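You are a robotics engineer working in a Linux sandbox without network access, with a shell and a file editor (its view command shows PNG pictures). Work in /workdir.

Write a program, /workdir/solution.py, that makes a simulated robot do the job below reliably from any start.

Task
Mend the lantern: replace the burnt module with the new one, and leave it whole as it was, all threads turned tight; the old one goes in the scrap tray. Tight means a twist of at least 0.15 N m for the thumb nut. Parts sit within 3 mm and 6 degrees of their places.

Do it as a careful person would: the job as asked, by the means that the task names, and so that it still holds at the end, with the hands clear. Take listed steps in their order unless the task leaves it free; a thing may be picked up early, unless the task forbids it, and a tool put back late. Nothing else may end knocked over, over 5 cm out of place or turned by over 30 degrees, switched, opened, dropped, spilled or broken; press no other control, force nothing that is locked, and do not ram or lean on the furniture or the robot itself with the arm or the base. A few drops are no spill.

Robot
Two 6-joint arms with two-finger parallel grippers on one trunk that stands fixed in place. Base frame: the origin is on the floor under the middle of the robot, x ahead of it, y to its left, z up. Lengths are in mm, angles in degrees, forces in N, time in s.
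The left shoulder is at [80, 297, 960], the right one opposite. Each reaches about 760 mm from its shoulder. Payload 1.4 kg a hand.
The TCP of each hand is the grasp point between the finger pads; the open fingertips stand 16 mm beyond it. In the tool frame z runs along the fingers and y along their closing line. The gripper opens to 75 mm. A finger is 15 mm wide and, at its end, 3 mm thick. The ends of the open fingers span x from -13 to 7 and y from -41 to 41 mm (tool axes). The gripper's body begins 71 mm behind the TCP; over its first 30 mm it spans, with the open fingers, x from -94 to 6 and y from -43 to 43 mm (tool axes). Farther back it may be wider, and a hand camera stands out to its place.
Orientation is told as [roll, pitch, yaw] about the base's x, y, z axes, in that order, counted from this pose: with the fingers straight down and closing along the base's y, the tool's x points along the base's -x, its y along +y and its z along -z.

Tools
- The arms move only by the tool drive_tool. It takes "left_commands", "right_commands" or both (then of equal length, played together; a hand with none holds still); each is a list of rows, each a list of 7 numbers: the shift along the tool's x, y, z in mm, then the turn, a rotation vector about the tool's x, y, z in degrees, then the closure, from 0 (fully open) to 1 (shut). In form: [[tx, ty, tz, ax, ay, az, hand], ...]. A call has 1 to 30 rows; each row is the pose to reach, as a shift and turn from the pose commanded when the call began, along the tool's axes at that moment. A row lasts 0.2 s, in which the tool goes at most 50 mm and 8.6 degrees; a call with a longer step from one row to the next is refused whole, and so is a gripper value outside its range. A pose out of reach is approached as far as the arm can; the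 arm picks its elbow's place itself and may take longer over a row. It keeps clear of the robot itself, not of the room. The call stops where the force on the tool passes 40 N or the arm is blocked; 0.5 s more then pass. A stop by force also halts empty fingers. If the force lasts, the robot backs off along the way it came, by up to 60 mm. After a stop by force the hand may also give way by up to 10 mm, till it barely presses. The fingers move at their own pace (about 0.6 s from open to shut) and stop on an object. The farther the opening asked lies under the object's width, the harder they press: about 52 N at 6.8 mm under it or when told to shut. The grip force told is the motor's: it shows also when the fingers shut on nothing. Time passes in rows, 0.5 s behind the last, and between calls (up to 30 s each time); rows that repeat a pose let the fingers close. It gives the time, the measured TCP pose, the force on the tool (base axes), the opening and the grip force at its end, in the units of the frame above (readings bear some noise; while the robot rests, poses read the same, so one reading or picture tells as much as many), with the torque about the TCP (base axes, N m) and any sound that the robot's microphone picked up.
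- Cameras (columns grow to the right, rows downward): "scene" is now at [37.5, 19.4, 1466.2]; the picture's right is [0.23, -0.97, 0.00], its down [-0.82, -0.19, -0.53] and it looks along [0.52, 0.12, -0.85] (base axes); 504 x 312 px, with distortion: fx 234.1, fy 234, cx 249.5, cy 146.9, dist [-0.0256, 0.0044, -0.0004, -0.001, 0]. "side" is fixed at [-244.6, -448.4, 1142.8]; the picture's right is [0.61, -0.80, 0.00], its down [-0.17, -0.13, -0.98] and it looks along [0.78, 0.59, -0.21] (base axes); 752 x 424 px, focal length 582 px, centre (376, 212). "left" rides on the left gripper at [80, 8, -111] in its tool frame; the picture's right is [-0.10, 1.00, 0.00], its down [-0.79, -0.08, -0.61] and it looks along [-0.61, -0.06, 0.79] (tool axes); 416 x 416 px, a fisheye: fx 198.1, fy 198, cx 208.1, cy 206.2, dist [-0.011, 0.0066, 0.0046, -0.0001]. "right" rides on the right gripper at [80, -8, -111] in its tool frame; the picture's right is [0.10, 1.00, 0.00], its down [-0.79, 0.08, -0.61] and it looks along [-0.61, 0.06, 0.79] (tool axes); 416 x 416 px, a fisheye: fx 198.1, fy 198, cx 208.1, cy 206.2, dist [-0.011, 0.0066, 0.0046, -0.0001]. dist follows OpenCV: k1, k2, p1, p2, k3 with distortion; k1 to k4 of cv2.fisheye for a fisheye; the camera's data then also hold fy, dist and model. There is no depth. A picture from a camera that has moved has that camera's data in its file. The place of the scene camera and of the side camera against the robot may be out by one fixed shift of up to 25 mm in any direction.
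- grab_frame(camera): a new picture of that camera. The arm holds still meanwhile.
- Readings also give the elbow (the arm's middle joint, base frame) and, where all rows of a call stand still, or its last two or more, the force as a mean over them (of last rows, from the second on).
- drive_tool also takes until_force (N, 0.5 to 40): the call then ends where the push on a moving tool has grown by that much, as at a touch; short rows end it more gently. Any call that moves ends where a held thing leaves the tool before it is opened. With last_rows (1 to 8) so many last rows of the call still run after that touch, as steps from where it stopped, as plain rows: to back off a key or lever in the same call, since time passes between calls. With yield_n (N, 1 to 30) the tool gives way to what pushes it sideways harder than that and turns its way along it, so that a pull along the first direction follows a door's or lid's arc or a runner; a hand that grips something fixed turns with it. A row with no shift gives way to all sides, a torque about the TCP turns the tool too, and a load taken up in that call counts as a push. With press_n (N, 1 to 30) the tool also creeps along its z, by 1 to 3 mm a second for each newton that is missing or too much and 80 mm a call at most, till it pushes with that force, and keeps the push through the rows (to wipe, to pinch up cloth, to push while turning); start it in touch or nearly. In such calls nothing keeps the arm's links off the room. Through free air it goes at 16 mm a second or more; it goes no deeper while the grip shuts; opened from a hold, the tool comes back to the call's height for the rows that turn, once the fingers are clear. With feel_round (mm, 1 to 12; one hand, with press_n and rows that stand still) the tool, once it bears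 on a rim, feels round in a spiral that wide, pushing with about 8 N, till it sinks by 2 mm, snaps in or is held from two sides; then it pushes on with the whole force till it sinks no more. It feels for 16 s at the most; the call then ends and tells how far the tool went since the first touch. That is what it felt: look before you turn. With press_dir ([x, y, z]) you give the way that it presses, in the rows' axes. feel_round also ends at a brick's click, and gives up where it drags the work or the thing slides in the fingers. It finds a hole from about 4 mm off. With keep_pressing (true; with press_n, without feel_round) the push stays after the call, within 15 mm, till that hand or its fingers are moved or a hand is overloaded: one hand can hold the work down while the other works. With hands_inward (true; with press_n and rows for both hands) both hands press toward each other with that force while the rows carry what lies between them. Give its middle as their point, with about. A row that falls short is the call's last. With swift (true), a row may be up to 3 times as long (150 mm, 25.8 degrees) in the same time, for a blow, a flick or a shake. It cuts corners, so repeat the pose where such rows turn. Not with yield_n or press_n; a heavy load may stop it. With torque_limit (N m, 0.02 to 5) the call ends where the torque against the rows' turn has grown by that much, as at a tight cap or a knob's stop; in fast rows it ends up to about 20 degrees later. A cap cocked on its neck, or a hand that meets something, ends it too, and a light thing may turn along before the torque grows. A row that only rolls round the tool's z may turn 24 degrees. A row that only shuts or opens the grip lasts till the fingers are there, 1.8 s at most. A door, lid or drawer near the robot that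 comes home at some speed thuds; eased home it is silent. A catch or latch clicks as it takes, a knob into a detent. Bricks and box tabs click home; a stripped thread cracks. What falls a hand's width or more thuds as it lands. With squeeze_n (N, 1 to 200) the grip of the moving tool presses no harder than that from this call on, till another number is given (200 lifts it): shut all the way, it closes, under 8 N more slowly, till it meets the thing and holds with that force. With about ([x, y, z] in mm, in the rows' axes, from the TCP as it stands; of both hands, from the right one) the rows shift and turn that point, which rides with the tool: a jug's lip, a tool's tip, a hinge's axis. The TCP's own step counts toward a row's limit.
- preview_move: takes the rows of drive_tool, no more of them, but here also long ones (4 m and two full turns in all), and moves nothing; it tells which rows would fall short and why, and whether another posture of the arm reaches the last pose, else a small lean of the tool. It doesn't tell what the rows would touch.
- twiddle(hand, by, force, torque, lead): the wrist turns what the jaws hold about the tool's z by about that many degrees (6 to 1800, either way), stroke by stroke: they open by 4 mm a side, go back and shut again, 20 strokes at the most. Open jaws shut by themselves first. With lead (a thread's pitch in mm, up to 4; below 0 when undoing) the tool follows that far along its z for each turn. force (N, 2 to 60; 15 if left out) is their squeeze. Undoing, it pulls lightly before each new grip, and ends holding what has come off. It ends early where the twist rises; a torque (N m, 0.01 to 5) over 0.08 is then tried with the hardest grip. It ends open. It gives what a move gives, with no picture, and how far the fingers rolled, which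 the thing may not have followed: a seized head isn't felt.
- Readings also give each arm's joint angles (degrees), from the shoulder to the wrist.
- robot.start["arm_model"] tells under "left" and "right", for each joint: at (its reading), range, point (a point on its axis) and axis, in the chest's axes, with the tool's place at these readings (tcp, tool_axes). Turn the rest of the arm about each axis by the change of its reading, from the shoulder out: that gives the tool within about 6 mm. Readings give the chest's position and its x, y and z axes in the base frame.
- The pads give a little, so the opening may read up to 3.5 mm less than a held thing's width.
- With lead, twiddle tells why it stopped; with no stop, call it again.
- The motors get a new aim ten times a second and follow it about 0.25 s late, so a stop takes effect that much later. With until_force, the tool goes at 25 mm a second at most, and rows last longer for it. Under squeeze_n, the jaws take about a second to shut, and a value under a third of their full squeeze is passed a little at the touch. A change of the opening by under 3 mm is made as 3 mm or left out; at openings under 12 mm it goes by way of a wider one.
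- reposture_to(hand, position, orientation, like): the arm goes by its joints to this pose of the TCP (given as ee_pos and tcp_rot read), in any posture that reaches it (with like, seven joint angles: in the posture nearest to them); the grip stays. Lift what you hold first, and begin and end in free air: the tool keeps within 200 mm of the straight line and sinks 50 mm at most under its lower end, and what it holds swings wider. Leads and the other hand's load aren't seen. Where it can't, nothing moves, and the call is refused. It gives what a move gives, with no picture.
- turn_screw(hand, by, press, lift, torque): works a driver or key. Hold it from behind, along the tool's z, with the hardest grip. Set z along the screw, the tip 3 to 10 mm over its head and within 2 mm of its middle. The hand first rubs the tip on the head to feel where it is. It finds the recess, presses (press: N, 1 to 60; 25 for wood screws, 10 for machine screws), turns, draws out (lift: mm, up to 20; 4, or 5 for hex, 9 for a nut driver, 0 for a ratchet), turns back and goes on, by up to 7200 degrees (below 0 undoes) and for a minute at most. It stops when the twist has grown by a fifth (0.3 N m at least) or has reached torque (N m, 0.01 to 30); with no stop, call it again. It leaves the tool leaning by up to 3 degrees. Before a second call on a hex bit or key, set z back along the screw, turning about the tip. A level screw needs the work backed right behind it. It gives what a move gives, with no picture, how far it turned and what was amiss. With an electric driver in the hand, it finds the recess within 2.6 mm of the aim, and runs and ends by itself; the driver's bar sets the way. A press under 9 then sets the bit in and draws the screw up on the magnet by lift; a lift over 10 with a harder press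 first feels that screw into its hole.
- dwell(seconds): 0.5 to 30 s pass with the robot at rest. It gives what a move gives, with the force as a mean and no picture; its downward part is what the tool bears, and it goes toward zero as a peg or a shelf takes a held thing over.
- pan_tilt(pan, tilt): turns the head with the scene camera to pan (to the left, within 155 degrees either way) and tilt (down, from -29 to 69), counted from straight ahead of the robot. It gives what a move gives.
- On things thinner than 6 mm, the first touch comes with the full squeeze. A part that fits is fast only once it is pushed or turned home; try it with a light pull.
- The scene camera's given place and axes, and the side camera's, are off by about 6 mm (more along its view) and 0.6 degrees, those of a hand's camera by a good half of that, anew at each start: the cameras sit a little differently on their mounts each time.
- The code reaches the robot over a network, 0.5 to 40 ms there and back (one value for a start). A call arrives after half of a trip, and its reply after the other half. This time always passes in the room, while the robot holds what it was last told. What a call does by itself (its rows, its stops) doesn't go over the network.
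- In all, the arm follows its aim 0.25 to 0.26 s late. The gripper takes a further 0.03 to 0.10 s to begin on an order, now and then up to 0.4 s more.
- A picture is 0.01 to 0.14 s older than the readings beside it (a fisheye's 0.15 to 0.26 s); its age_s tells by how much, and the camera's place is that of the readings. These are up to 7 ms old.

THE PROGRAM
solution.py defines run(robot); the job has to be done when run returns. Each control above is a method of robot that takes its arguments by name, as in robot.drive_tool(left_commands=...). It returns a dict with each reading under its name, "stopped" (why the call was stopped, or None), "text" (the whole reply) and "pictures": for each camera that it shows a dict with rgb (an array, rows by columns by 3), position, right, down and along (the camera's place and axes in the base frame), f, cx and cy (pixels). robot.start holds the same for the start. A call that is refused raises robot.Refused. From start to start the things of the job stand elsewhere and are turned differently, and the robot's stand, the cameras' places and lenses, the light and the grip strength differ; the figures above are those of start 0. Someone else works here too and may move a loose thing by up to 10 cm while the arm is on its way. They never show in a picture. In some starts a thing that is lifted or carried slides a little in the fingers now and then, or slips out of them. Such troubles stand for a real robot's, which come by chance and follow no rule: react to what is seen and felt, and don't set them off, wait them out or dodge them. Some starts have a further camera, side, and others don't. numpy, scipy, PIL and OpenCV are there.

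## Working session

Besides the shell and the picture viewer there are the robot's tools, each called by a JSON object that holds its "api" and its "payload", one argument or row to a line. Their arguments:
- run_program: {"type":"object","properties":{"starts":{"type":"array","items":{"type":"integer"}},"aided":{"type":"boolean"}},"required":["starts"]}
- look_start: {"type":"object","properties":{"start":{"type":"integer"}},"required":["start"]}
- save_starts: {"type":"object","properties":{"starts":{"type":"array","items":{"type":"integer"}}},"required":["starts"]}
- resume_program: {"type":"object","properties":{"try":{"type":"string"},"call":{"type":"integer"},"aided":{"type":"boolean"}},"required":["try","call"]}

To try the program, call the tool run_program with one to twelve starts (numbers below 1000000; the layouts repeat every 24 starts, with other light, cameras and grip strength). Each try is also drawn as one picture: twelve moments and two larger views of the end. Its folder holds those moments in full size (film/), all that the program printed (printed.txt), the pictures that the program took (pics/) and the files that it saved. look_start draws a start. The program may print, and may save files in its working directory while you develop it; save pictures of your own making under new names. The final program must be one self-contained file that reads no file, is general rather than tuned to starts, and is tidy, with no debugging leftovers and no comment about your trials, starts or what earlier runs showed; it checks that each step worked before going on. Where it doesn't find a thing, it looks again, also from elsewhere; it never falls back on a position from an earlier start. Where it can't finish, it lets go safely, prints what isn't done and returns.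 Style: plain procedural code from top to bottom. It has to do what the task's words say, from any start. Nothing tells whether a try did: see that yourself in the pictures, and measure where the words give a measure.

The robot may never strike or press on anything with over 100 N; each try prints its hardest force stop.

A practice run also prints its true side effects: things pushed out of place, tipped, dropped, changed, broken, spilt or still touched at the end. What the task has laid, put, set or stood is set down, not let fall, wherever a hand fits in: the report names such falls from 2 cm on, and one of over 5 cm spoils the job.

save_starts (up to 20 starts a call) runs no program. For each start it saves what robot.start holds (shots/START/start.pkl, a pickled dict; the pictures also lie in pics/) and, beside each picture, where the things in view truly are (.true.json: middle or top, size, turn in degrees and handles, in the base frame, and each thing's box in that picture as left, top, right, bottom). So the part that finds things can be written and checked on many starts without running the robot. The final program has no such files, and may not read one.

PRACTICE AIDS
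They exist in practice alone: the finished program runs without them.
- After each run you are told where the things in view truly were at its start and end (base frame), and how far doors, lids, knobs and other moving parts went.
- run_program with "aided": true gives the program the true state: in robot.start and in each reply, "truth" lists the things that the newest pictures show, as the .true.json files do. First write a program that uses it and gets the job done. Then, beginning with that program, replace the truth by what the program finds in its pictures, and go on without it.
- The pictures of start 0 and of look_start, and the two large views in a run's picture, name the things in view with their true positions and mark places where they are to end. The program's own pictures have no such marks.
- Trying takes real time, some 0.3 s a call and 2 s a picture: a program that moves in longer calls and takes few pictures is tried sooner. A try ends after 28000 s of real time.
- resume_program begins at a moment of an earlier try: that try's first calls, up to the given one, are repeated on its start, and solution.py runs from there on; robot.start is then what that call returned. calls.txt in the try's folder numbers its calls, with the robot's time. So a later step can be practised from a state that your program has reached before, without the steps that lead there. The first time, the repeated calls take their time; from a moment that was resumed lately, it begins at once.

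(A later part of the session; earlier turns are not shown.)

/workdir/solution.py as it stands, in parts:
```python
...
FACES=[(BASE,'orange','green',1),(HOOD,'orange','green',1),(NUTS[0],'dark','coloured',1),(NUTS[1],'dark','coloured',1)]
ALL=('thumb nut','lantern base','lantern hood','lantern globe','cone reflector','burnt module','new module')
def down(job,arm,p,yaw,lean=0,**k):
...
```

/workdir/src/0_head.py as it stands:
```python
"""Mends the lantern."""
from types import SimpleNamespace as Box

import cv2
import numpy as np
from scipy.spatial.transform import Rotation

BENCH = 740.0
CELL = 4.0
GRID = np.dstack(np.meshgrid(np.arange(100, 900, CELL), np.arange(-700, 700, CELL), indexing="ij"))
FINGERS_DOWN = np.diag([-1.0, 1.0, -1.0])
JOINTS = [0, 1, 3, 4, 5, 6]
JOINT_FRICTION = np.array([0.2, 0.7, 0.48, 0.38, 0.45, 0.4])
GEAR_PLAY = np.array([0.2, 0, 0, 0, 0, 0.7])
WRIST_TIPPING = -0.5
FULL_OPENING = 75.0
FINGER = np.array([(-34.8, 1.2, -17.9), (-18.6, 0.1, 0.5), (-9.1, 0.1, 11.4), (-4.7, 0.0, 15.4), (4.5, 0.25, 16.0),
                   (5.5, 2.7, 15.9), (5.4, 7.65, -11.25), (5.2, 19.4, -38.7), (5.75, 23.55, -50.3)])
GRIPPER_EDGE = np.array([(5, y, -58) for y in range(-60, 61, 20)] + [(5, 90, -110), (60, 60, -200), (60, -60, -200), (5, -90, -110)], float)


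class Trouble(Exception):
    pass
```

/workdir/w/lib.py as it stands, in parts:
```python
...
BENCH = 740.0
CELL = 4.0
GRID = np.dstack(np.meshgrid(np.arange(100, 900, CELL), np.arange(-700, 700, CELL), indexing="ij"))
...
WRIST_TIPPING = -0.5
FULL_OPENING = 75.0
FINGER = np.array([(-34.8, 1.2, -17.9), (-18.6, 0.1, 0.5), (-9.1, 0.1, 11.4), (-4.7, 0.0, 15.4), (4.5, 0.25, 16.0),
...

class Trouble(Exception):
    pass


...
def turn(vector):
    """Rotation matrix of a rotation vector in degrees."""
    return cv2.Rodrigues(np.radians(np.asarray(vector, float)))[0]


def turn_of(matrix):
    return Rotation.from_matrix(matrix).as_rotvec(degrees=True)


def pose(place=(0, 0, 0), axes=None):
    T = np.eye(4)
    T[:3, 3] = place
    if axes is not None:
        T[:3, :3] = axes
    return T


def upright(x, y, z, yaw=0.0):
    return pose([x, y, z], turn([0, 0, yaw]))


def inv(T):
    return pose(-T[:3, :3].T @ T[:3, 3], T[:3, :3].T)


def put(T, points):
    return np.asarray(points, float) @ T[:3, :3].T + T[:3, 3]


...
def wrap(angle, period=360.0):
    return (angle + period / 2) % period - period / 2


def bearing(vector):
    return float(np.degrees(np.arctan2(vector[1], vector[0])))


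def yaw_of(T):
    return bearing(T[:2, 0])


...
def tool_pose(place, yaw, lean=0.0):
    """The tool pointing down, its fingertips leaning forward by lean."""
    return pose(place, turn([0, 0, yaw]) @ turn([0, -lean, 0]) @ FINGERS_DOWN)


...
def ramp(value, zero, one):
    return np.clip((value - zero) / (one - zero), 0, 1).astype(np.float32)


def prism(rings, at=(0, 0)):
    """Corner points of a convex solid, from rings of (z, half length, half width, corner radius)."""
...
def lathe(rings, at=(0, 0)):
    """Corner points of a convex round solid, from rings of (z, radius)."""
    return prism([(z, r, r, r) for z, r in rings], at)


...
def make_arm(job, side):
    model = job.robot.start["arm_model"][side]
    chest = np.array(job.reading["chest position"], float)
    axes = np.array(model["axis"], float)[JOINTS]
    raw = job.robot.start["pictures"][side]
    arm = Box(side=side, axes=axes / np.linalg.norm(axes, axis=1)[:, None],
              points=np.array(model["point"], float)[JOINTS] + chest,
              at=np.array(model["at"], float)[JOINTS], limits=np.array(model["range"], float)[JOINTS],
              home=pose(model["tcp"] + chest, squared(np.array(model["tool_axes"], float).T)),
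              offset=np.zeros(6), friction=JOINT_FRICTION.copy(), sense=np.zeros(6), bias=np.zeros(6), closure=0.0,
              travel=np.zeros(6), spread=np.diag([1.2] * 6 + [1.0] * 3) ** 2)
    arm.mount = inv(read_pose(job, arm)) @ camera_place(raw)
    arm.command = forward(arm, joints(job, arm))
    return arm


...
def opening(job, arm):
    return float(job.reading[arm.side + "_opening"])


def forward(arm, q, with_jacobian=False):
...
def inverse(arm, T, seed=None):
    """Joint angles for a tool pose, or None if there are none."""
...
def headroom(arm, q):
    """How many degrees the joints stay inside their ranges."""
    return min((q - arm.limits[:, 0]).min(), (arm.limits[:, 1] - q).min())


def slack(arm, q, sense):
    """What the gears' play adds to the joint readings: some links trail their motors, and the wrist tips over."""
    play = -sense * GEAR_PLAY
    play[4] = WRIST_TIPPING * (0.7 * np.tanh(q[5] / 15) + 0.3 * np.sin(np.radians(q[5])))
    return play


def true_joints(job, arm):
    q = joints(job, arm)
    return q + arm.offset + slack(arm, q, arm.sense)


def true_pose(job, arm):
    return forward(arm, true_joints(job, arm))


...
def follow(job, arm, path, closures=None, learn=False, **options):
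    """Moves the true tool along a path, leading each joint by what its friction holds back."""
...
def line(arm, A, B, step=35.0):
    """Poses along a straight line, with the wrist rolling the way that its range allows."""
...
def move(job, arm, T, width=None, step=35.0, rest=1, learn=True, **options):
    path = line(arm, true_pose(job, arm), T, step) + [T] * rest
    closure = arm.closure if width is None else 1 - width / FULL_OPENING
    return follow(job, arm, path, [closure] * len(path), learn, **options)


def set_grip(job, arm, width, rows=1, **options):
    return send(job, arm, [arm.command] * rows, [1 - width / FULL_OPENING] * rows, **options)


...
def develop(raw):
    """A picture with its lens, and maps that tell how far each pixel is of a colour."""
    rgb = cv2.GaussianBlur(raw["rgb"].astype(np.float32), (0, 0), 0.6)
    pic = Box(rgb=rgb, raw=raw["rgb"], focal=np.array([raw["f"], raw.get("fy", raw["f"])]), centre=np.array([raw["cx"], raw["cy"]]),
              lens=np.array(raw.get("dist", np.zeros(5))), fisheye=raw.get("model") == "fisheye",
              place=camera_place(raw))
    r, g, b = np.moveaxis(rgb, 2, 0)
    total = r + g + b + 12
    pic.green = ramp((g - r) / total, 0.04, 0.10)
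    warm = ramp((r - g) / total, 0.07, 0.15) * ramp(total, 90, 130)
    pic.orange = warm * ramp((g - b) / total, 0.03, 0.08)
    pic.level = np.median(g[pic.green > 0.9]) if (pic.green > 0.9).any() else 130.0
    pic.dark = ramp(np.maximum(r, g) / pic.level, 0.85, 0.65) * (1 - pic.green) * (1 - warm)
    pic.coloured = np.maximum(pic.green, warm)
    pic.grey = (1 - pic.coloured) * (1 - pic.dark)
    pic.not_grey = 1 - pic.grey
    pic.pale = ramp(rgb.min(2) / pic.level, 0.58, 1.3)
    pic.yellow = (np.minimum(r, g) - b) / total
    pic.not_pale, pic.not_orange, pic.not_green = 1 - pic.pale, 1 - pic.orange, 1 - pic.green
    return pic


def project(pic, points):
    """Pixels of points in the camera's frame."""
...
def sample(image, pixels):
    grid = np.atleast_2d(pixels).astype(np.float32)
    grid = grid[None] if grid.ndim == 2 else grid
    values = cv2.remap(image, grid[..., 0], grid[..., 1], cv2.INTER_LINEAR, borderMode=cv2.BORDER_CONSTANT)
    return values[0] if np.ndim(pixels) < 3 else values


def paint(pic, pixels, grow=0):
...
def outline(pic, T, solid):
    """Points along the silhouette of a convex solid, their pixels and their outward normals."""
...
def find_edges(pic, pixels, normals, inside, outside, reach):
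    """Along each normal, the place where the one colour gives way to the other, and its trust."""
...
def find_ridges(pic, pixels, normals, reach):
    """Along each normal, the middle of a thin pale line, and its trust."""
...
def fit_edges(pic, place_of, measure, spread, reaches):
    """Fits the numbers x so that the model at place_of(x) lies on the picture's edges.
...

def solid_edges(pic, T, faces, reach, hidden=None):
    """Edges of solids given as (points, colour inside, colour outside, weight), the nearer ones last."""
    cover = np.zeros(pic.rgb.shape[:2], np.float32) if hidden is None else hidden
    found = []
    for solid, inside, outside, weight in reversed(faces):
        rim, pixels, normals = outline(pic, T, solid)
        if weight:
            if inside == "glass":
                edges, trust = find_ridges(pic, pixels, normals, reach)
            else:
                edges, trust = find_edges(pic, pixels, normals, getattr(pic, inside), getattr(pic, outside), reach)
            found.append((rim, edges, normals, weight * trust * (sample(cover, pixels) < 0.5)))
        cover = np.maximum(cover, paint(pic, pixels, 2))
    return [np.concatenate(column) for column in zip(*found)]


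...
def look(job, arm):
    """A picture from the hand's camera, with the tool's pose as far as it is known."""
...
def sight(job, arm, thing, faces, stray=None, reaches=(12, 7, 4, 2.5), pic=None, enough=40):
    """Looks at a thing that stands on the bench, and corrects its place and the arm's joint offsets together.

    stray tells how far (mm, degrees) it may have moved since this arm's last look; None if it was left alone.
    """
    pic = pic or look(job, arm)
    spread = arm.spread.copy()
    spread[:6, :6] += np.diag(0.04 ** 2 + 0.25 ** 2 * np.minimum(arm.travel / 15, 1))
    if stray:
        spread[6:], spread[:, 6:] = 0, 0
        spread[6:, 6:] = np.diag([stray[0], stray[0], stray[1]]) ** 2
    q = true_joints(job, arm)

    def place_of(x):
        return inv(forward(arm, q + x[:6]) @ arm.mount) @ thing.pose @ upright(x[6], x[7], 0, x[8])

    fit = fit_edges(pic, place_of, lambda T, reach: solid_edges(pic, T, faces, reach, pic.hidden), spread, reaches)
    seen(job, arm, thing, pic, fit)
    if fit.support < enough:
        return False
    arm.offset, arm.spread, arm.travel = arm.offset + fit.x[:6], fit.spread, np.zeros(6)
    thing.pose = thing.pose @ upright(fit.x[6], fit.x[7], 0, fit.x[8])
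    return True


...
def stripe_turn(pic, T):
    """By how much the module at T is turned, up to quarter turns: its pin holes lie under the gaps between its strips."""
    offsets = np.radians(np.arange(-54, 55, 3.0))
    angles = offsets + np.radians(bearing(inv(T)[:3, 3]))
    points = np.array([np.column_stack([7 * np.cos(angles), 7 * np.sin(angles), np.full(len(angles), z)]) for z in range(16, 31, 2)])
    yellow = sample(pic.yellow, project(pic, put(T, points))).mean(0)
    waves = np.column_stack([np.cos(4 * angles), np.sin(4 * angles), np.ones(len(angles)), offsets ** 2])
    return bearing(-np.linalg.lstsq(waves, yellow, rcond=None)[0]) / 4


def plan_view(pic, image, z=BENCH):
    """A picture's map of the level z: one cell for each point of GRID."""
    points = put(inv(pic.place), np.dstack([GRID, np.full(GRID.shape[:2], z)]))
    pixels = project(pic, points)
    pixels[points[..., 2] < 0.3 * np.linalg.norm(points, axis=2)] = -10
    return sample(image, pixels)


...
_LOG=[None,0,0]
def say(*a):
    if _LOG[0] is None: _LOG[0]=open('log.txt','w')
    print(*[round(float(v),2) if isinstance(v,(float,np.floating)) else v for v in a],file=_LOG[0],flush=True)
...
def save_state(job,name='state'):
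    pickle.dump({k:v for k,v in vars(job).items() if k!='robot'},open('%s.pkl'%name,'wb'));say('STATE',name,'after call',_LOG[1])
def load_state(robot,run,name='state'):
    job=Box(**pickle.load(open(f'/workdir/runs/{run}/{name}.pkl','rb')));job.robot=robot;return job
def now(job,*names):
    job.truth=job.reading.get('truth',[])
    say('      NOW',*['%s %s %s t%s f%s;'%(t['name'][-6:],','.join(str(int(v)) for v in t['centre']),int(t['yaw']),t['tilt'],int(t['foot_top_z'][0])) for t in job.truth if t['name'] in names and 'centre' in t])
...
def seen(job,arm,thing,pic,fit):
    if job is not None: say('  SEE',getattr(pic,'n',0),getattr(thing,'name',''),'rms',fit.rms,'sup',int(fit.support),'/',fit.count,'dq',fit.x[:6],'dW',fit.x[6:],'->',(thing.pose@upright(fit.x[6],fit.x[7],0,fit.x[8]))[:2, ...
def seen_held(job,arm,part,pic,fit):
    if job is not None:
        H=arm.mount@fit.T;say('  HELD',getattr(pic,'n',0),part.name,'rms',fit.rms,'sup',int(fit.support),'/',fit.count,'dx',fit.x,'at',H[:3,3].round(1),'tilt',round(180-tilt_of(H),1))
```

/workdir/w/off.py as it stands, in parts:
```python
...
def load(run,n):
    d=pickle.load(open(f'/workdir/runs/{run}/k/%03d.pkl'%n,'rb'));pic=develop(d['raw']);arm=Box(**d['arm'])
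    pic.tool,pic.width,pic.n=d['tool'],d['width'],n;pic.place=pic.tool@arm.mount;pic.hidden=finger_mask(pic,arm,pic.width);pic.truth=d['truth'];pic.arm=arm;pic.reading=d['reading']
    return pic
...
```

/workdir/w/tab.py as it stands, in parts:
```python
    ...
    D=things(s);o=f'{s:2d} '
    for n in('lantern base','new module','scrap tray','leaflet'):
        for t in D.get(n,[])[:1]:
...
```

```bash
cd /workdir; python3 - <<'E'
s=open('src/c_cam.py').read()
s=s.replace("""    pic.orange = warm * ramp((g - b) / total, 0.03, 0.08)
""","""    pic.orange = warm * ramp((g - b) / total, 0.03, 0.08)
    pic.red = ramp((r - g) / total, 0.15, 0.25) * ramp((g - b) / total, 0.08, 0.04)
""")
s=s.replace("""    pic.yellow = (np.minimum(r, g) - b) / total
""","""    pic.yellow = (np.minimum(r, g) - b) / total
    lines = cv2.morphologyEx(rgb.min(2) / pic.level, cv2.MORPH_TOPHAT, np.ones((7, 7), np.uint8))
    pic.glass = cv2.dilate(ramp(lines, 0.06, 0.25), np.ones((3, 3), np.uint8))
    pic.hidden = np.zeros_like(total)
""")
s=s.replace("""def solid_edges(pic, T, faces, reach, hidden=None):
    \"\"\"Edges of solids given as (points, colour inside, colour outside, weight), the nearer ones last.\"\"\"
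    cover = np.zeros(pic.rgb.shape[:2], np.float32) if hidden is None else hidden
    found = []
    for solid, inside, outside, weight in reversed(faces):
        rim, pixels, normals = outline(pic, T, solid)
        if weight:
            if inside == "glass":
                edges, trust = find_ridges(pic, pixels, normals, reach)
            else:
                edges, trust = find_edges(pic, pixels, normals, getattr(pic, inside), getattr(pic, outside), reach)
            found.append((rim, edges, normals, weight * trust * (sample(cover, pixels) < 0.5)))
        cover = np.maximum(cover, paint(pic, pixels, 2))
""","""def solid_edges(pic, T, faces, reach):
    \"\"\"Edges of solids given as (points, colour inside, colour outside), the nearer ones last.\"\"\"
    cover, found = pic.hidden, []
    for solid, inside, outside in reversed(faces):
        rim, pixels, normals = outline(pic, T, solid)
        shown = sample(cover, pixels) < 0.5
        if inside == "glass":
            edges, trust = find_ridges(pic, pixels, normals, reach)
        else:
            edges, trust = find_edges(pic, pixels, normals, getattr(pic, inside), getattr(pic, outside), reach)
            cover = np.maximum(cover, paint(pic, pixels, 2))
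        found.append((rim, edges, normals, trust * shown))
""")
open('src/c_cam.py','w').write(s)
s=open('src/b_arm.py').read()
s=s.replace("travel=np.zeros(6), spread=","travel=np.zeros(6), load=None, watched=None, mounted=0, spread=")
s=s.replace('''def slack(arm, q, sense):''','''def reaches(arm, T, margin=3.0):
    q = inverse(arm, T)
    return q is not None and headroom(arm, q - arm.offset) > margin


def slack(arm, q, sense):''')
open('src/b_arm.py','w').write(s)
s=open('src/a_geo.py').read()
s=s.replace('''def inv(T):''','''def raised(T, height):
    return pose([0, 0, height]) @ T


def inv(T):''')
open('src/a_geo.py','w').write(s)
E
cat > src/d_see.py <<'E'
# ---------------------------------------------------------------- the things
# Each thing's frame stands at the middle of its foot.

BASE = [(prism([(7.3, 62.2, 36.25, 24.8), (43.4, 62.2, 36.25, 24.8), (46, 60.4, 34.4, 23)]), "orange", "green")]
SEAT = [(lathe([(46, 24.8), (50.4, 24.8), (52, 23.3)]), "dark", "orange")]
ROD_TIPS = [(lathe([(117.5, 2.5), (128, 2.5)], (x, 0)), "pale", "coloured") for x in RODS]
HOOD = [(prism([(8.3, 61.2, 29.25, 22.5), (11.1, 61.2, 29.25, 22.5)]), "orange", "green")]
NUT = [(lathe([(5, 12.1), (15, 12.1)]), "dark", "coloured")]
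GLOBE = [(lathe([(0.5, 27.7)]), "glass", "green"), (lathe([(64, 27.7)]), "glass", "green")]
REFLECTOR = [(lathe([(8, 23.3), (16, 9)]), "pale", "not_pale")]
MODULE = [(lathe([(0, 20), (11, 20)]), "grey", "not_grey"), (lathe([(30, 7), (40, 7)]), "grey", "not_grey")]
BURNT = [(lathe([(0, 20), (11, 20)]), "not_green", "green")]
TRAY = [(prism([(1, 59, 49, 8), (26, 60, 50, 8)]), "red", "green")]


def placed(faces, T):
    return [(put(T, solid), inside, outside) for solid, inside, outside in faces]


def make_thing(name, faces, size, enough, grip=0, across=0, wide=FULL_OPENING, seat=(0, 0), entry=0):
    """size: half length, half width, height. enough: edge points that show it. grip: the TCP's height over its foot.

    across: the opening that holds it. wide: the opening that passes it. seat: x and z of its place in the lantern.
    entry: the height in the lantern at which it meets what guides it.
    """
    return Box(name=name, faces=faces, size=size, enough=enough, grip=grip, across=across, wide=wide, entry=entry,
               seat=pose([seat[0], 0, seat[1]]), round=size[0] == size[1], pose=None, held=None, fitted=seat[1] > 0)


def make_things(job):
    job.lantern = make_thing("lantern", [], (62, 36, 135), 35, 126, 57.3)
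    job.tray = make_thing("scrap tray", TRAY, (66, 56, 26), 30)
    job.nuts = [make_thing("thumb nut", NUT, (12, 12, 15), 10, 19, 22, 44, (x, 116), 128) for x in RODS]
    job.hood = make_thing("hood", HOOD, (61, 29, 31), 40, 22, 57.3, 75, (0, 104), 122)
    job.globe = make_thing("globe", GLOBE, (28.5, 28.5, 64), 25, 54, 56, 75, (0, 46), 72)
    job.reflector = make_thing("reflector", REFLECTOR, (23, 23, 16), 15, 18, 43.2, 62, (0, 63), 92)
    job.burnt = make_thing("burnt module", BURNT, (20, 20, 40), 12, 34, 13, 36, (0, 52), 58)
    job.module = make_thing("new module", MODULE, (20, 20, 40), 15, 34, 13, 36, (0, 52), 58)
    job.module.fitted = False
    job.things = [job.lantern, job.tray, *job.nuts, job.hood, job.globe, job.reflector, job.burnt, job.module]
    dress_lantern(job)


def dress_lantern(job):
    """Sets the lantern's model to the parts that are on it."""
    faces = list(BASE)
    if job.hood.fitted:
        faces += placed(HOOD, job.hood.seat)
    elif not job.reflector.fitted:
        faces += SEAT
    for nut, tip in zip(job.nuts, ROD_TIPS):
        faces += placed(NUT, nut.seat) if nut.fitted else [tip]
    job.lantern.faces = faces


# ---------------------------------------------------------------- finding things

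def search(pic, thing, around, within, count=4):
    """The poses on the bench, near a place, at which the picture best shows the thing's outline."""
    camera, found = inv(pic.place), []
    step = 2.5 * np.linalg.norm(put(camera, [*around, BENCH])) / pic.focal[0]
    marks = np.arange(-50 + step / 2, 50 + step / 2, step)
    shifts = np.array([(x, y, 0) for x in marks for y in marks])
    tiles = np.arange(-round(within / 100), round(within / 100) + 1) * 100
    for tile in (around + np.array([x, y]) for x in tiles for y in tiles):
        if put(camera, [*tile, BENCH])[2] < 50:
            continue
        for yaw in [0] if thing.round else np.arange(0, 180, np.clip(1.5 * step, 8, 15)):
            T, score, total = upright(*tile, BENCH, yaw), np.zeros(len(shifts)), 0
            for solid, inside, outside in thing.faces:
                rim, _, normals = outline(pic, camera @ T, solid)
                few = slice(None, None, len(rim) // 30 + 1)
                pixels = project(pic, put(camera, put(T, rim[few]) + shifts[:, None]))
                depth, height = (0, 5) if inside == "glass" else (1.7, 2.2)
                match = sample(getattr(pic, inside), pixels - depth * normals[few]) * (1 - sample(pic.hidden, pixels))
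                score += len(rim) * (match * sample(pic.green, pixels + height * normals[few])).mean(1)
                total += len(rim)
            found.append((score.max() / total, pose(shifts[score.argmax()]) @ T))
    best = []
    for score, T in sorted(found, key=lambda item: -item[0]):
        if score > 0.1 and len(best) < count and all(apart(T, other) > 30 for _, other in best):
            best.append((score, T))
    return best


def apart(A, B):
    return float(np.linalg.norm(A[:2, 3] - B[:2, 3]))


def sight(job, arm, thing, pic=None, stray=0.5, reaches=(12, 7, 4, 2.5)):
    """Looks at a thing that stands on the bench, and corrects its place and the arm's joint offsets together.

    stray tells how far (mm, degrees) it may have moved since the last look.
    """
    pic = pic or look(job, arm)
    spread = arm.spread.copy()
    spread[:6, :6] += np.diag(0.04 ** 2 + 0.25 ** 2 * np.minimum(arm.travel / 15, 1))
    if arm.watched is not thing:
        spread[6:], spread[:, 6:], stray = 0, 0, max(stray, 5)
    spread[6:, 6:] += np.eye(3) * stray ** 2
    q = true_joints(job, arm)

    def place_of(x):
        return inv(forward(arm, q + x[:6]) @ arm.mount) @ thing.pose @ upright(x[6], x[7], 0, x[8])

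    fit = fit_edges(pic, place_of, lambda T, reach: solid_edges(pic, T, thing.faces, reach), spread, reaches)
    seen(job, arm, thing, pic, fit)
    if fit.support < thing.enough:
        return False
    arm.offset, arm.spread, arm.travel, arm.watched = arm.offset + fit.x[:6], fit.spread, np.zeros(6), thing
    thing.pose = thing.pose @ upright(fit.x[6], fit.x[7], 0, fit.x[8])
    return True


def sight_held(job, arm, pic, slip=0.5, reaches=(6, 4, 2.5)):
    """Finds how the load sits between the fingers; slip is how far (mm, degrees) it may have shifted."""
    part, from_camera = arm.load, inv(arm.mount)
    fit = fit_edges(pic, lambda x: from_camera @ pose(x[:3], turn(x[3:])) @ part.held,
                    lambda T, reach: solid_edges(pic, T, part.faces, reach),
                    np.diag([slip, 0.4, slip, 0.3, slip, 0.4]) ** 2, reaches)
    seen_held(job, arm, part, pic, fit)
    if fit.support >= part.enough:
        part.held = arm.mount @ fit.T
    for solid, inside, _ in part.faces:
        if inside != "glass":
            pic.hidden = np.maximum(pic.hidden, paint(pic, outline(pic, from_camera @ part.held, solid)[1], 2))
    return fit.support >= part.enough


def stripe_turn(pic, T):
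    """By how much the module at T is turned, up to quarter turns: its pin holes lie under the gaps between its strips."""
    offsets = np.radians(np.arange(-54, 55, 3.0))
    angles = offsets + np.radians(bearing(inv(T)[:3, 3]))
    points = np.array([np.column_stack([7 * np.cos(angles), 7 * np.sin(angles), np.full(len(angles), z)]) for z in range(16, 31, 2)])
    yellow = sample(pic.yellow, project(pic, put(T, points))).mean(0)
    waves = np.column_stack([np.cos(4 * angles), np.sin(4 * angles), np.ones(len(angles)), offsets ** 2])
    return bearing(-np.linalg.lstsq(waves, yellow, rcond=None)[0]) / 4


def plan_view(pic, image, z=BENCH):
    """A picture's map of the level z: one cell for each point of GRID."""
    points = put(inv(pic.place), np.dstack([GRID, np.full(GRID.shape[:2], z)]))
    pixels = project(pic, points)
    pixels[points[..., 2] < 0.3 * np.linalg.norm(points, axis=2)] = -10
    return sample(image, pixels)


E
sed -i 's/^FULL_OPENING = 75.0/FULL_OPENING = 75.0\nRODS = (-47.0, 47.0)/' src/0_head.py
cat > src/e_plan.py <<'E'
# ---------------------------------------------------------------- keeping clear

def rim_points(thing):
    """Points round a thing's foot."""
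    a, b, _ = thing.size
    return prism([(0, a, b, 0.8 * b)])[::3]


def hand_points(width, load=None):
    """Points on the outside of the hand and its load, in the tool's frame."""
    side = np.vstack([FINGER_HULL + [0, width / 2, 0], HAND_HULL])
    return np.vstack([side, side * [1, -1, 1]] + ([put(load.held, rim_points(load))] if load else []))


def standing(job, skip=()):
    return [thing for thing in job.things if thing.pose is not None and thing.held is None and not thing.fitted
            and not any(thing is other for other in skip)]


def beside(thing, points):
    """How far points lie outside a thing, seen from above."""
    a, b, _ = thing.size
    corner = b if thing.round else 20
    beyond = np.abs(put(inv(thing.pose), points)[..., :2]) - [a - corner, b - corner]
    return np.linalg.norm(np.maximum(beyond, 0), axis=-1) - corner


def on_map(chart, points):
    return sample(chart, ((points[..., :2] - GRID[0, 0]) / CELL)[..., ::-1])


def clearance(job, points, skip=()):
    """How near sets of points come to the things on the bench."""
    gap = np.maximum(CLUTTER_RANGE - on_map(job.clutter, points), points[..., 2] - BENCH - CLUTTER_HEIGHT)
    for thing in standing(job, skip):
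        gap = np.minimum(gap, np.maximum(beside(thing, points), points[..., 2] - BENCH - thing.size[2]))
    return gap.min(-1)


def travel(job, arm, goal, width=None):
    """Takes the hand to a pose, no higher over the things on the way than it has to be."""
    start = true_pose(job, arm)
    path = [start] + line(arm, start, goal, 16)
    hull = hand_points(max(opening(job, arm), width or 0), arm.load)
    points, own = np.array([put(T, hull) for T in path]), np.array([T[2, 3] for T in path])
    need = np.zeros(len(path))
    for thing in standing(job):
        under = (BENCH + thing.size[2] + 10 - points[..., 2]) * (beside(thing, points) < 22)
        need = np.maximum(need, (under.max(1) > 0) * (own + under.max(1)))
    need = np.max([np.r_[need[1:], 0], need, np.r_[0, need[:-1]]], 0)
    level = np.maximum(own, np.minimum(np.maximum.accumulate(need), np.maximum.accumulate(need[::-1])[::-1]))
    poses = [raised(T, lift) for T, lift in zip(path, level - own)]
    last = poses[0]
    rows = [last] * 2 if level[0] > own[0] + 2 else []
    for T, after in zip(poses[1:], poses[2:] + [None]):
        if after is None or np.linalg.norm(after[:3, 3] - last[:3, 3]) > 40 or np.linalg.norm(turn_of((inv(last) @ after)[:3, :3])) > 8.4:
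            rows.append(T)
            last = T
    rows += ([last] * 2 + line(arm, last, goal, 20) if level[-1] > own[-1] + 2 else []) + [goal]
    closure = arm.closure if width is None else 1 - width / FULL_OPENING
    if not follow(job, arm, rows, [closure] * len(rows), learn=True):
        raise Trouble("the arm was stopped on its way")


E
python3 - <<'E'
s=open('/workdir/src/0_head.py').read()
s=s.replace('''

class Trouble''','''FINGER_HULL = np.array([(0, 2, 16), (5, 8, -11), (5, 23, -50), (-18, 2, 0), (-35, 4, -18), (-55, 6, -32), (-70, 10, -50),
                        (-35, 16, -50)], float)
HAND_HULL = np.array([(x, y, -71) for x in (-94, -60, -27, 6) for y in (15, 45)] + [(x, 22, -85) for x in (40, 75, 105)]
                     + [(x, 40, z) for x in (-90, 10) for z in (-130, -190)] + [(100, 22, -130)], float)
CLUTTER_RANGE, CLUTTER_HEIGHT = 100.0, 120.0


class Trouble''')
open('/workdir/src/0_head.py','w').write(s)
E
cat > src/f_handle.py <<'E'
# ---------------------------------------------------------------- taking and setting down

def miss_of(job, arm, goal):
    return float(np.linalg.norm(true_pose(job, arm)[:2, 3] - goal[:2, 3]))


def holding(job, arm):
    return arm.load is not None and abs(opening(job, arm) - arm.load.across) < 3.5


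def close_on(job, arm, part, place):
    """Shuts the fingers on a part that stands at a place; False if they do not find it there."""
    set_grip(job, arm, part.across - SQUEEZE, 3)
    if abs(opening(job, arm) - part.across) > 3.5:
        return False
    part.held, arm.load = inv(true_pose(job, arm)) @ place, part
    part.held[1, 3] = 0
    return True


def let_go(job, arm, width):
    set_grip(job, arm, width, 3)
    if arm.load:
        arm.load.held, arm.load = None, None


def rise(job, arm, height, step=20):
    return move(job, arm, raised(true_pose(job, arm), height), step=step, learn=False)


def reach_for(job, arm, part, guide, grip, over):
    """Lowers the open fingers round a part, steered by the sight of the guide; grip is the tool's pose in its frame."""
    for height, tolerance in ((over, 2.0), (0, 1.0)):
        for _ in range(3):
            move(job, arm, raised(guide.pose @ grip, height), part.wide, step=15)
            if not sight(job, arm, guide):
                return False
            if miss_of(job, arm, guide.pose @ grip) < tolerance:
                break
    return miss_of(job, arm, guide.pose @ grip) < 4


def watch(job, arm, stray=0.5, slip=0.2):
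    """The pose of the load in the lantern's frame, from one picture of both."""
    pic = look(job, arm)
    if sight_held(job, arm, pic, slip) and arm.load is job.module:
        arm.load.held = arm.load.held @ upright(0, 0, 0, 0.5 * stripe_turn(pic, inv(arm.mount) @ arm.load.held))
    sight(job, arm, job.lantern, pic, stray)
    T = inv(job.lantern.pose) @ true_pose(job, arm) @ arm.load.held
    say('     PART in L',T[:3,3].round(2),'yaw',yaw_of(T),'tilt',T[:2,2]*57.3)
    return T


E
sed -i 's/^FULL_OPENING = 75.0/FULL_OPENING, SQUEEZE = 75.0, 5.0/' src/0_head.py
cat > w/ehead.py <<'E'
def old_state(robot,run,name,n):
    old=load_state(robot,run,name);_LOG[1]=n
    job=Box(robot=robot,reading=old.reading);make_things(job);arm=job.arm=old.arm;arm.load=arm.watched=None;arm.mounted=90
    job.lantern.pose=old.L.pose;job.clutter=np.zeros(GRID.shape[:2],np.float32)
    return job,arm
def from_truth(job,shift=(-5,-1.5)):
    job.truth=job.robot.start['truth'] if 'truth' in job.robot.start else []
    say([(t['name'],t.get('centre')) for t in job.truth])
def take(job,arm,part,yaw,lean=0):
    grip=inv(part.pose)@tool_pose(part.pose[:3,3]+[0,0,part.grip],yaw,lean);over=part.size[2]+24-part.grip
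    travel(job,arm,raised(part.pose@grip,over+40),part.wide)
    pic=look(job,arm);c=search(pic,part,part.pose[:2,3],100);say('search',[(round(s,2),T[:2,3].round(0),yaw_of(T)) for s,T in c])
    assert sight(job,arm,part,pic)
    assert reach_for(job,arm,part,part,grip,over)
    if part is job.module:
        for k in range(2):
            pic=look(job,arm);d=stripe_turn(pic,inv(pic.place)@part.pose);say('stripe',d);part.pose=part.pose@upright(0,0,0,d)
    assert close_on(job,arm,part,part.pose);say('held',part.held[:3,3])
    rise(job,arm,20,8);assert sight_held(job,arm,look(job,arm),1)
E
cat > w/e12.py <<'E'
def run(robot):
    job,arm=old_state(robot,'015_start0','seat',212);L=job.lantern;M=job.module
    for t,p in zip(job.nuts+[job.hood,job.globe,job.reflector,job.burnt,M,job.tray],[(352,351,0),(353,398,0),(454,399,0),(411,89,0),(348,157,0),(352,480,0),(477,106,136-180),(544,12,4)]):
        t.fitted=False;t.pose=upright(p[0]-5,p[1]-1.5,740,p[2])
    dress_lantern(job)
    take(job,arm,M,-44,20);now(job,'new module')
    def at(x,y,z,yaw): return L.pose@upright(x,y,z,yaw)@inv(M.held)
    travel(job,arm,at(0,0,150,0));watch(job,arm,3)
    move(job,arm,at(0,0,72,0),step=15);watch(job,arm)
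    save_state(job,'over')
    for dx,dy,da in [(0,0,0)]*3+[(1,0,0),(-1,0,0),(0,1,0),(0,-1,0),(0,0,5),(0,0,-5),(0,0,90)]:
        say('TRY',dx,dy,da)
        if da==90: move(job,arm,at(dx,dy,72,0),step=10);move(job,arm,at(dx,dy,72,da),step=10);watch(job,arm)
        move(job,arm,at(dx,dy,62,da),step=5);watch(job,arm)
        move(job,arm,at(dx,dy,51,da),step=3,learn=False);watch(job,arm);now(job,'new module','lantern base')
        move(job,arm,at(dx,dy,66,da),step=4,learn=False)
E
cat > w/mk.sh <<'E'
#!/bin/bash
# builds an experimental solution.py: library + dev helpers + experiment file
cd /workdir; cat src/0_head.py src/[a-y]_*.py w/dev.py > w/lib.py; cat w/lib.py w/ehead.py $1 > solution.py; python3 -m py_compile solution.py
E
w/mk.sh w/e12.py
```

```text
(no output)
```

{"api": "resume_program", "payload": {
  "try": "runs/015_start0",
  "call": 212,
  "aided": true
}}

```text
start 0: the program ran to its end; ended at 373 s after 72 calls; force stops 0; side effects: ln led is still touched; picture: runs/021_start0/film.png
truly, at the start (base frame, mm): lantern base middle [429.0, 232.0, 804.0], turned -31.0 degrees; new module middle [556.0, 151.0, 760.0], turned 125.0 degrees; cone reflector middle [429.0, 232.0, 811.0], turned -31.0 degrees; lantern globe middle [429.0, 232.0, 818.0], turned -31.0 degrees; lantern hood middle [429.0, 232.0, 860.0], turned -31.0 degrees; thumb nut middle [389.0, 256.0, 863.0], turned -31.0 degrees; thumb nut middle [469.0, 207.0, 863.0], turned -31.0 degrees; burnt module middle [429.0, 232.0, 812.0], turned -31.0 degrees; scrap tray top [544.0, 12.0, 744.0], turned -176.0 degrees; scrap tray middle [544.0, 12.0, 753.0], turned -176.0 degrees
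truly, at the end (base frame, mm): lantern base middle [430.0, 232.0, 804.0], turned -31.0 degrees; new module middle [429.0, 232.0, 825.0], turned -121.0 degrees; cone reflector middle [348.0, 157.0, 748.0], turned -21.0 degrees; lantern globe middle [411.0, 89.0, 772.0], turned -17.0 degrees; lantern hood middle [454.0, 399.0, 756.0], turned 0.0 degrees; thumb nut middle [352.0, 351.0, 747.0], turned 97.0 degrees; thumb nut middle [353.0, 398.0, 747.0], turned 113.0 degrees; burnt module middle [352.0, 480.0, 760.0], turned 32.0 degrees; scrap tray top [544.0, 12.0, 744.0], turned -176.0 degrees; scrap tray middle [544.0, 12.0, 753.0], turned -176.0 degrees; leaflet middle [779.0, 130.0, 873.0], turned -105.0 degrees; round lens middle [435.0, 620.0, 745.0], turned -90.0 degrees; wide reflector middle [525.0, 610.0, 751.0], turned -90.0 degrees; torch bezel middle [615.0, 590.0, 750.0], turned -90.0 degrees
```

```bash
cd /workdir; cat > w/lg.sh <<'E'
#!/bin/bash
# lg.sh run [grep -v pattern] : compact log
grep -v "${2:-^$}" /workdir/runs/$1/log.txt | sed 's/\[ */[/g; s/  */ /g; s/, /,/g; s/np.float64//g' | cut -c1-${3:-150}
E
chmod +x w/lg.sh; w/lg.sh 021_start0 | head -36;  w/lg.sh 021_start0 "HELD\|SEE" | sed -n '/TRY/,$p'
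```

```text
 . 213 t 315.8 6 l [471.8 104.5 842. ] -44.0 F [-0.6,0.3,-0.6] [-0.04,-0.04,0.05] o 35.8 0.0 
search [((0.7),array([475.,102.]),0.0),((0.4),array([345.,150.]),0.0),((0.33),array([602.,237.]),0.0),((0.21),array([431.,21.]),0.0)]
 SEE 214 new module rms 0.37 sup 44 / 72 dq [-0.02 -0.02 -0.01 0.18 0.09 -0.02] dW [0.79 -0.34 0.07] -> [472.3 103.7] -43.9
 . 215 t 317.3 4 l [471.2 104.1 801.5] -44.2 F [0.0,0.2,1.4] [0.03,0.06,0.01] o 35.8 0.0 
 SEE 216 new module rms 0.32 sup 57 / 81 dq [0.1 -0.03 0.05 0.2 0.15 -0.21] dW [-0.98 1.38 -0.34] -> [472.6 105.4] -44.3
 . 217 t 318.2 2 l [471. 105.6 801.3] -44.3 F [-0.5,-0.3,0.7] [0.03,-0.02,0.05] o 35.8 0.1 
 SEE 218 new module rms 0.34 sup 57 / 81 dq [-0.06 0.08 -0.04 0.1 0.12 -0.08] dW [-0.14 -0.72 -0.45] -> [472. 105.] -44.7
 . 219 t 319.4 3 l [472.9 105.1 774.3] -44.7 F [1.0,-0.5,1.0] [0.02,0.03,0.03] o 35.8 0.0 
 SEE 220 new module rms 0.3 sup 66 / 90 dq [-0. -0.08 0. -0.04 0.05 -0.08] dW [0.17 0.11 -1.04] -> [472.2 104.9] -45.8
 . 221 t 320.4 2 l [473.1 104.6 774.9] -45.7 F [2.6,-0.4,-0.7] [-0.02,0.01,0.04] o 35.8 0.0 
 SEE 222 new module rms 0.36 sup 63 / 90 dq [0.01 0.07 0.01 0.01 0.06 -0.07] dW [-0.04 0.25 -0.3 ] -> [472.3 105.1] -46.1
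stripe -0.62
stripe -0.07
 . 225 t 321.9 3 l [472.3 105.4 773.6] -45.7 F [3.3,-1.5,0.3] [0.07,0.05,0.01] o 12.8 31.1 
held [11.3 0. 31.62]
 . 226 t 323.2 4 l [472.7 106. 793.4] -45.6 F [2.3,-1.2,-2.1] [0.05,0.02,0.01] o 12.8 30.8 
 HELD 227 new module rms 0.23 sup 47 / 91 dx [0.31 -0.04 -1.65 0.04 0.5 -0.01] at [11.9 -0.1 29.9] tilt 20.6
 NOW module 477,106,780 135 t0 f759;
 . 228 t 326.0 11 l [425.5 229.2 920.6] -29.0 F [2.5,-1.0,-1.3] [0.03,-0.05,0.05] o 12.8 31.3 
 HELD 229 new module rms 0.23 sup 46 / 91 dx [0.06 -0.02 -0.03 0.01 0.04 0.01] at [12. -0.1 29.8] tilt 20.6
 SEE 229 lantern rms 0.16 sup 152 / 208 dq [0.06 0.02 -0.22 0.11 0.02 -0.02] dW [-2.19 0.56 -0.22] -> [425.5 232.4] -30.2
 PART in L [1.62 -3.01 149.39] yaw 0.12 tilt [0.14 0.25]
 . 230 t 328.0 7 l [425.4 233.4 842.9] -28.9 F [0.6,0.0,0.3] [-0.01,0.03,0.03] o 12.8 30.8 
 HELD 231 new module rms 0.31 sup 39 / 91 dx [0.07 0.05 -0.05 -0.02 0.02 0.03] at [12.1 -0. 29.8] tilt 20.6
 SEE 231 lantern rms 0.21 sup 159 / 255 dq [-0.02 -0. 0.07 0.02 -0.13 0.11] dW [0.08 -0.13 0.01] -> [425.5 232.2] -30.2
 PART in L [-2.16 0.31 70.48] yaw 5.65 tilt [0.62 0.29]
STATE over after call 231
TRY 0 0 0
 . 232 t 329.2 3 l [425.6 232. 832.7] -34.5 F [0.0,0.2,1.2] [0.05,0.05,0.03] o 12.8 30.9 
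 HELD 233 new module rms 0.27 sup 41 / 91 dx [0.07 0. -0.02 -0.03 0.04 0.01] at [12.1 -0. 29.8] tilt 20.7
 SEE 233 lantern rms 0.22 sup 159 / 266 dq [-0.02 -0.02 0.08 -0.3 -0.04 -0.08] dW [1.02 0.13 -0.03] -> [426.4 231.8] -30.3
 PART in L [-0.82 0.23 60.64] yaw -2.46 tilt [-0.17 -0.08]
 . 234 t 330.8 5 l [428.5 232.6 824.4] -32.1 F [0.5,1.1,1.8] [0.04,0.1,-0.06] o 13.0 33.1 
 HELD 235 new module rms 0.25 sup 44 / 91 dx [-0. -0.04 -0.05 -0.03 0.03 -0. ] at [12.2 -0. 29.7] tilt 20.7
 SEE 235 lantern rms 0.2 sup 163 / 275 dq [0.07 -0.01 0.06 -0.03 -0.1 0.2 ] dW [0.18 1.35 -0.91] -> [427.3 232.9] -31.2
 PART in L [0.42 -0.4 52.11] yaw 3.61 tilt [-0.08 -0.19]
TRY 0 0 0
 . 232 t 329.2 3 l [425.6 232. 832.7] -34.5 F [0.0,0.2,1.2] [0.05,0.05,0.03] o 12.8 30.9 
 PART in L [-0.82 0.23 60.64] yaw -2.46 tilt [-0.17 -0.08]
 . 234 t 330.8 5 l [428.5 232.6 824.4] -32.1 F [0.5,1.1,1.8] [0.04,0.1,-0.06] o 13.0 33.1 
 PART in L [0.42 -0.4 52.11] yaw 3.61 tilt [-0.08 -0.19]
 NOW n base 431,232,804 -30 t0 f740; module 430,232,812 150 t1 f792;
 . 236 t 332.4 5 l [430.5 232.5 839.2] -35.6 F [0.8,0.8,-2.9] [0.02,-0.04,0.02] o 13.0 31.1 
TRY 0 0 0
 . 237 t 333.6 3 l [429.6 231.7 834.5] -35.5 F [0.9,-0.3,1.1] [0.06,0.0,0.02] o 13.0 31.5 
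 PART in L [1.43 1.51 62.49] yaw -1.92 tilt [-0.14 -0.03]
 . 239 t 335.2 5 l [430. 232.3 831.4] -33.2 F [-0.6,0.4,7.5] [0.06,0.16,-0.05] o 12.8 30.6 
 PART in L [1.97 1.37 59.78] yaw -1.27 tilt [-0.25 -0.41]
 NOW n base 430,232,804 -30 t0 f740; module 432,232,820 150 t1 f800;
 . 241 t 336.4 3 l [427.7 232.2 837.1] -31.7 F [0.5,-0.1,-3.0] [-0.01,-0.03,-0.03] o 12.8 31.3 
TRY 0 0 0
 . 242 t 337.3 2 l [428.9 231.5 835. ] -32.1 F [0.0,0.8,0.8] [0.01,0.04,0.06] o 12.8 31.4 
 PART in L [0.85 1.49 62.63] yaw -2.07 tilt [-0.21 -0.16]
 . 244 t 338.9 5 l [428.7 231.9 824.3] -30.2 F [-2.7,0.3,3.0] [-0.05,0.08,-0.01] o 13.0 30.6 
 PART in L [0.08 -0.18 52.1 ] yaw 8.57 tilt [-0.06 -0.31]
 NOW n base 430,232,804 -30 t0 f740; module 430,232,812 152 t0 f792;
 . 246 t 340.5 5 l [429.8 231.6 839.5] -38.8 F [0.0,0.0,-2.6] [0.01,-0.07,0.03] o 13.0 31.7 
TRY 1 0 0
 . 247 t 341.6 3 l [428.1 231.6 832.7] -38.7 F [-1.7,-0.6,0.6] [-0.02,-0.02,-0.01] o 12.8 31.1 
 PART in L [0.55 2.9 61.94] yaw -4.01 tilt [-0.08 -0.47]
 . 249 t 343.2 5 l [432.6 232.2 832.9] -34.7 F [-0.3,0.9,7.4] [0.1,0.12,0.0] o 13.0 32.1 
 PART in L [1.83 1.22 59.84] yaw -1.19 tilt [-0.03 -0.25]
 NOW n base 430,232,804 -30 t0 f740; module 432,232,820 149 t1 f799;
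 . 251 t 344.4 3 l [428.6 231.5 838. ] -33.2 F [-0.5,-0.6,-2.2] [-0.01,-0.01,-0.04] o 13.0 31.2 
TRY -1 0 0
 . 252 t 345.3 2 l [427.7 231.1 834.2] -33.3 F [-0.2,0.4,2.3] [0.02,0.04,0.01] o 13.0 31.7 
 PART in L [-0.31 1.5 62.12] yaw -2.2 tilt [-0.16 -0.22]
 . 254 t 346.9 5 l [430.6 231.2 825.2] -30.9 F [0.8,1.2,3.7] [-0.02,0.06,-0.05] o 13.0 31.7 
 PART in L [0.33 -0.17 52.43] yaw 6.64 tilt [0.02 -0.32]
 NOW n base 430,232,804 -30 t0 f740; module 431,232,812 152 t1 f792;
 . 256 t 348.6 5 l [430.4 231.9 839.4] -37.4 F [-0.7,-0.3,-1.7] [0.01,-0.04,0.04] o 13.0 31.7 
TRY 0 1 0
 . 257 t 349.7 3 l [430. 231.5 833.4] -37.5 F [0.5,1.1,0.7] [0.03,0.01,-0.01] o 13.0 31.2 
 PART in L [0.06 2.91 61.13] yaw -3.55 tilt [0.14 -0.32]
 . 259 t 351.3 5 l [430.4 231.7 827.7] -34.0 F [-0.1,-0.3,3.2] [0.0,0.05,-0.01] o 13.0 30.7 
 PART in L [1.84 0.88 58.9 ] yaw -0.91 tilt [-0.37 0.18]
 NOW n base 430,232,804 -30 t0 f740; module 431,232,815 149 t2 f795;
 . 261 t 352.5 3 l [431.7 230.8 839.3] -32.8 F [0.0,-0.3,-1.7] [-0.02,0.0,-0.08] o 13.0 32.5 
TRY 0 -1 0
 . 262 t 353.6 3 l [431.2 230.4 835.5] -32.7 F [0.1,0.0,1.2] [-0.01,0.08,-0.03] o 13.0 31.6 
 PART in L [-0.69 -0.64 60.14] yaw 3.12 tilt [0.18 -0.02]
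 . 264 t 355.2 5 l [429.2 228.6 827.4] -35.0 F [-0.9,-0.5,2.1] [0.01,0.08,0.12] o 13.0 31.2 
 PART in L [0.37 -0.18 55.21] yaw -2.43 tilt [-0.04 0.23]
 NOW n base 430,232,804 -30 t0 f740; module 431,232,815 147 t2 f795;
 . 266 t 356.6 4 l [430.9 229.1 839.7] -32.6 F [0.3,0.4,-1.8] [-0.02,-0.04,-0.06] o 13.0 31.4 
TRY 0 0 5
 . 267 t 357.7 3 l [429.7 229.4 834.3] -27.9 F [0.2,-0.4,0.9] [-0.02,0.02,-0.02] o 13.0 31.5 
 PART in L [-0.31 -2.8 61.75] yaw -2.39 tilt [0.41 0.4 ]
 . 269 t 359.3 5 l [431.7 228.4 831.5] -20.3 F [0.9,0.6,8.4] [-0.03,0.19,-0.03] o 13.0 31.7 
 PART in L [2.02 -1.25 59.48] yaw 8.21 tilt [-0. 0.1]
 NOW n base 430,232,804 -31 t0 f740; module 432,230,819 163 t3 f798;
 . 271 t 360.5 3 l [430.7 231.1 837.8] -23.6 F [-2.0,0.6,-2.6] [-0.09,-0.06,0.0] o 13.0 31.1 
TRY 0 0 -5
 . 272 t 361.7 3 l [428.8 231.2 834.3] -33.6 F [1.3,-0.2,1.1] [0.01,-0.03,0.05] o 13.0 31.3 
 PART in L [-1.9 2.14 61.58] yaw -4.81 tilt [0.27 -0.07]
 . 274 t 363.3 5 l [431.6 229.9 825.3] -33.7 F [-0.3,1.4,2.7] [0.02,-0.01,-0.02] o 13.0 32.4 
 PART in L [0.94 -0.7 52.97] yaw -0.32 tilt [-0.03 -0.09]
 NOW n base 430,232,804 -31 t0 f740; module 431,231,813 150 t3 f792;
 . 276 t 364.9 5 l [433.4 230.4 840.6] -38.1 F [0.0,-0.6,-2.3] [0.01,-0.03,0.03] o 13.0 31.3 
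TRY 0 0 90
 . 277 t 365.8 2 l [430.7 230.7 844.5] -32.9 F [2.4,0.2,-0.6] [-0.02,-0.04,-0.01] o 13.0 31.5 
 . 278 t 368.9 13 l [431. 231.3 844.7] 56.8 F [-2.6,1.9,0.3] [-0.04,-0.01,-0.01] o 13.0 31.1 
 PART in L [2.14 0.02 71.62] yaw 90.43 tilt [-0.68 0.25]
 . 280 t 370.1 3 l [430.2 232. 834.2] 56.9 F [-0.2,-0.2,2.2] [-0.04,0.08,0.02] o 13.0 32.3 
 PART in L [-1.34 -0.59 62.3 ] yaw 88.39 tilt [0.21 0.35]
 . 282 t 371.7 5 l [430.8 232.3 832.4] 57.6 F [-0.8,1.1,6.9] [0.03,0.16,0.0] o 13.0 31.3 
 PART in L [1.03 0.55 59.98] yaw 90.14 tilt [-0.28 -0.19]
 NOW n base 430,232,804 -31 t0 f740; module 432,232,820 -119 t3 f799;
 . 284 t 372.9 3 l [429.8 232. 838.1] 57.7 F [0.6,0.8,-2.5] [0.01,-0.04,-0.02] o 13.0 31.8 
```

```bash
cd /workdir; python3 - <<'E'
s=open('src/f_handle.py').read()
s=s.replace("""    if sight_held(job, arm, pic, slip) and arm.load is job.module:
        arm.load.held = arm.load.held @ upright(0, 0, 0, 0.5 * stripe_turn(pic, inv(arm.mount) @ arm.load.held))
""","""    sight_held(job, arm, pic, slip)
""")
s+='''def load_at(job, arm, height, yaw, aim=(0, 0, 0)):
    """The tool's pose with the load at a height over its place in the lantern."""
    return job.lantern.pose @ upright(arm.load.seat[0, 3] + aim[0], aim[1], height, yaw + aim[2]) @ inv(arm.load.held)


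def enter(job, arm, yaw, tries):
    """Dips the load onto what guides it, correcting by sight after each miss; True once it has sunk in."""
    part, aim = arm.load, np.zeros(3)
    for height in (12, 4):
        move(job, arm, load_at(job, arm, part.entry + height, yaw), step=12)
        watch(job, arm)
    for attempt in range(tries):
        heights = [3, 3, 3, 1.5, 0, -1.5, -3, -4, -4][0 if attempt else 3:]
        follow(job, arm, [load_at(job, arm, part.entry + height, yaw, aim) for height in heights])
        T = watch(job, arm);now(job,*NAMES[part.name])
        if T[2, 3] < part.entry - 2:
            return True
        aim = np.clip(aim - 0.6 * np.array([*(T - part.seat)[:2, 3], wrap(yaw_of(T) - yaw)]), -3, 3)
    return False


'''
open('src/f_handle.py','w').write(s)
s=open('src/d_see.py').read()
s=s.replace("(0, 52), 58)","(0, 52), 60)").replace("(0, 46), 72)","(0, 46), 74)")
open('src/d_see.py','w').write(s)
s=open('w/dev.py').read()
s+="NAMES={'new module':['new module'],'burnt module':['burnt module'],'hood':['lantern hood'],'globe':['lantern globe'],'reflector':['cone reflector'],'thumb nut':['thumb nut'],'lantern':['lantern base']}\n"
open('w/dev.py','w').write(s)
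E
cat > w/e13.py <<'E'
def install(job,arm,part,yaw):
    travel(job,arm,load_at(job,arm,140,yaw));watch(job,arm,3,.5)
    ok=enter(job,arm,yaw,6);say('ENTERED',part.name,ok)
    if part not in job.nuts:
        move(job,arm,load_at(job,arm,part.seat[2,3]-2,yaw),step=4,learn=False);watch(job,arm);now(job,*NAMES[part.name],'lantern base')
    let_go(job,arm,part.wide);part.fitted=True;dress_lantern(job);now(job,*NAMES[part.name])
    move(job,arm,raised(true_pose(job,arm),740+160-true_pose(job,arm)[2,3]),step=20);sight(job,arm,job.lantern);now(job,*NAMES[part.name])
    save_state(job,part.name[-4:])
def run(robot):
    job,arm=old_state(robot,'015_start0','seat',212);L=job.lantern;M=job.module
    for t,p in zip(job.nuts+[job.hood,job.globe,job.reflector,job.burnt,M,job.tray],[(352,351,0),(353,398,0),(454,399,0),(411,89,0),(348,157,0),(352,480,0),(477,106,136-180),(544,12,4)]):
        t.fitted=False;t.pose=upright(p[0]-5,p[1]-1.5,740,p[2])
    dress_lantern(job)
    take(job,arm,M,-44,20);now(job,'new module');install(job,arm,M,0)
    for part,yaw in ((job.reflector,-45),(job.globe,-20),(job.hood,0),(job.nuts[1],0)):
        take(job,arm,part,yaw);now(job,*NAMES[part.name])
        install(job,arm,part,0 if part is job.hood else yaw_of(part.pose)-yaw)
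E
w/mk.sh w/e13.py
```

```text
(no output)
```

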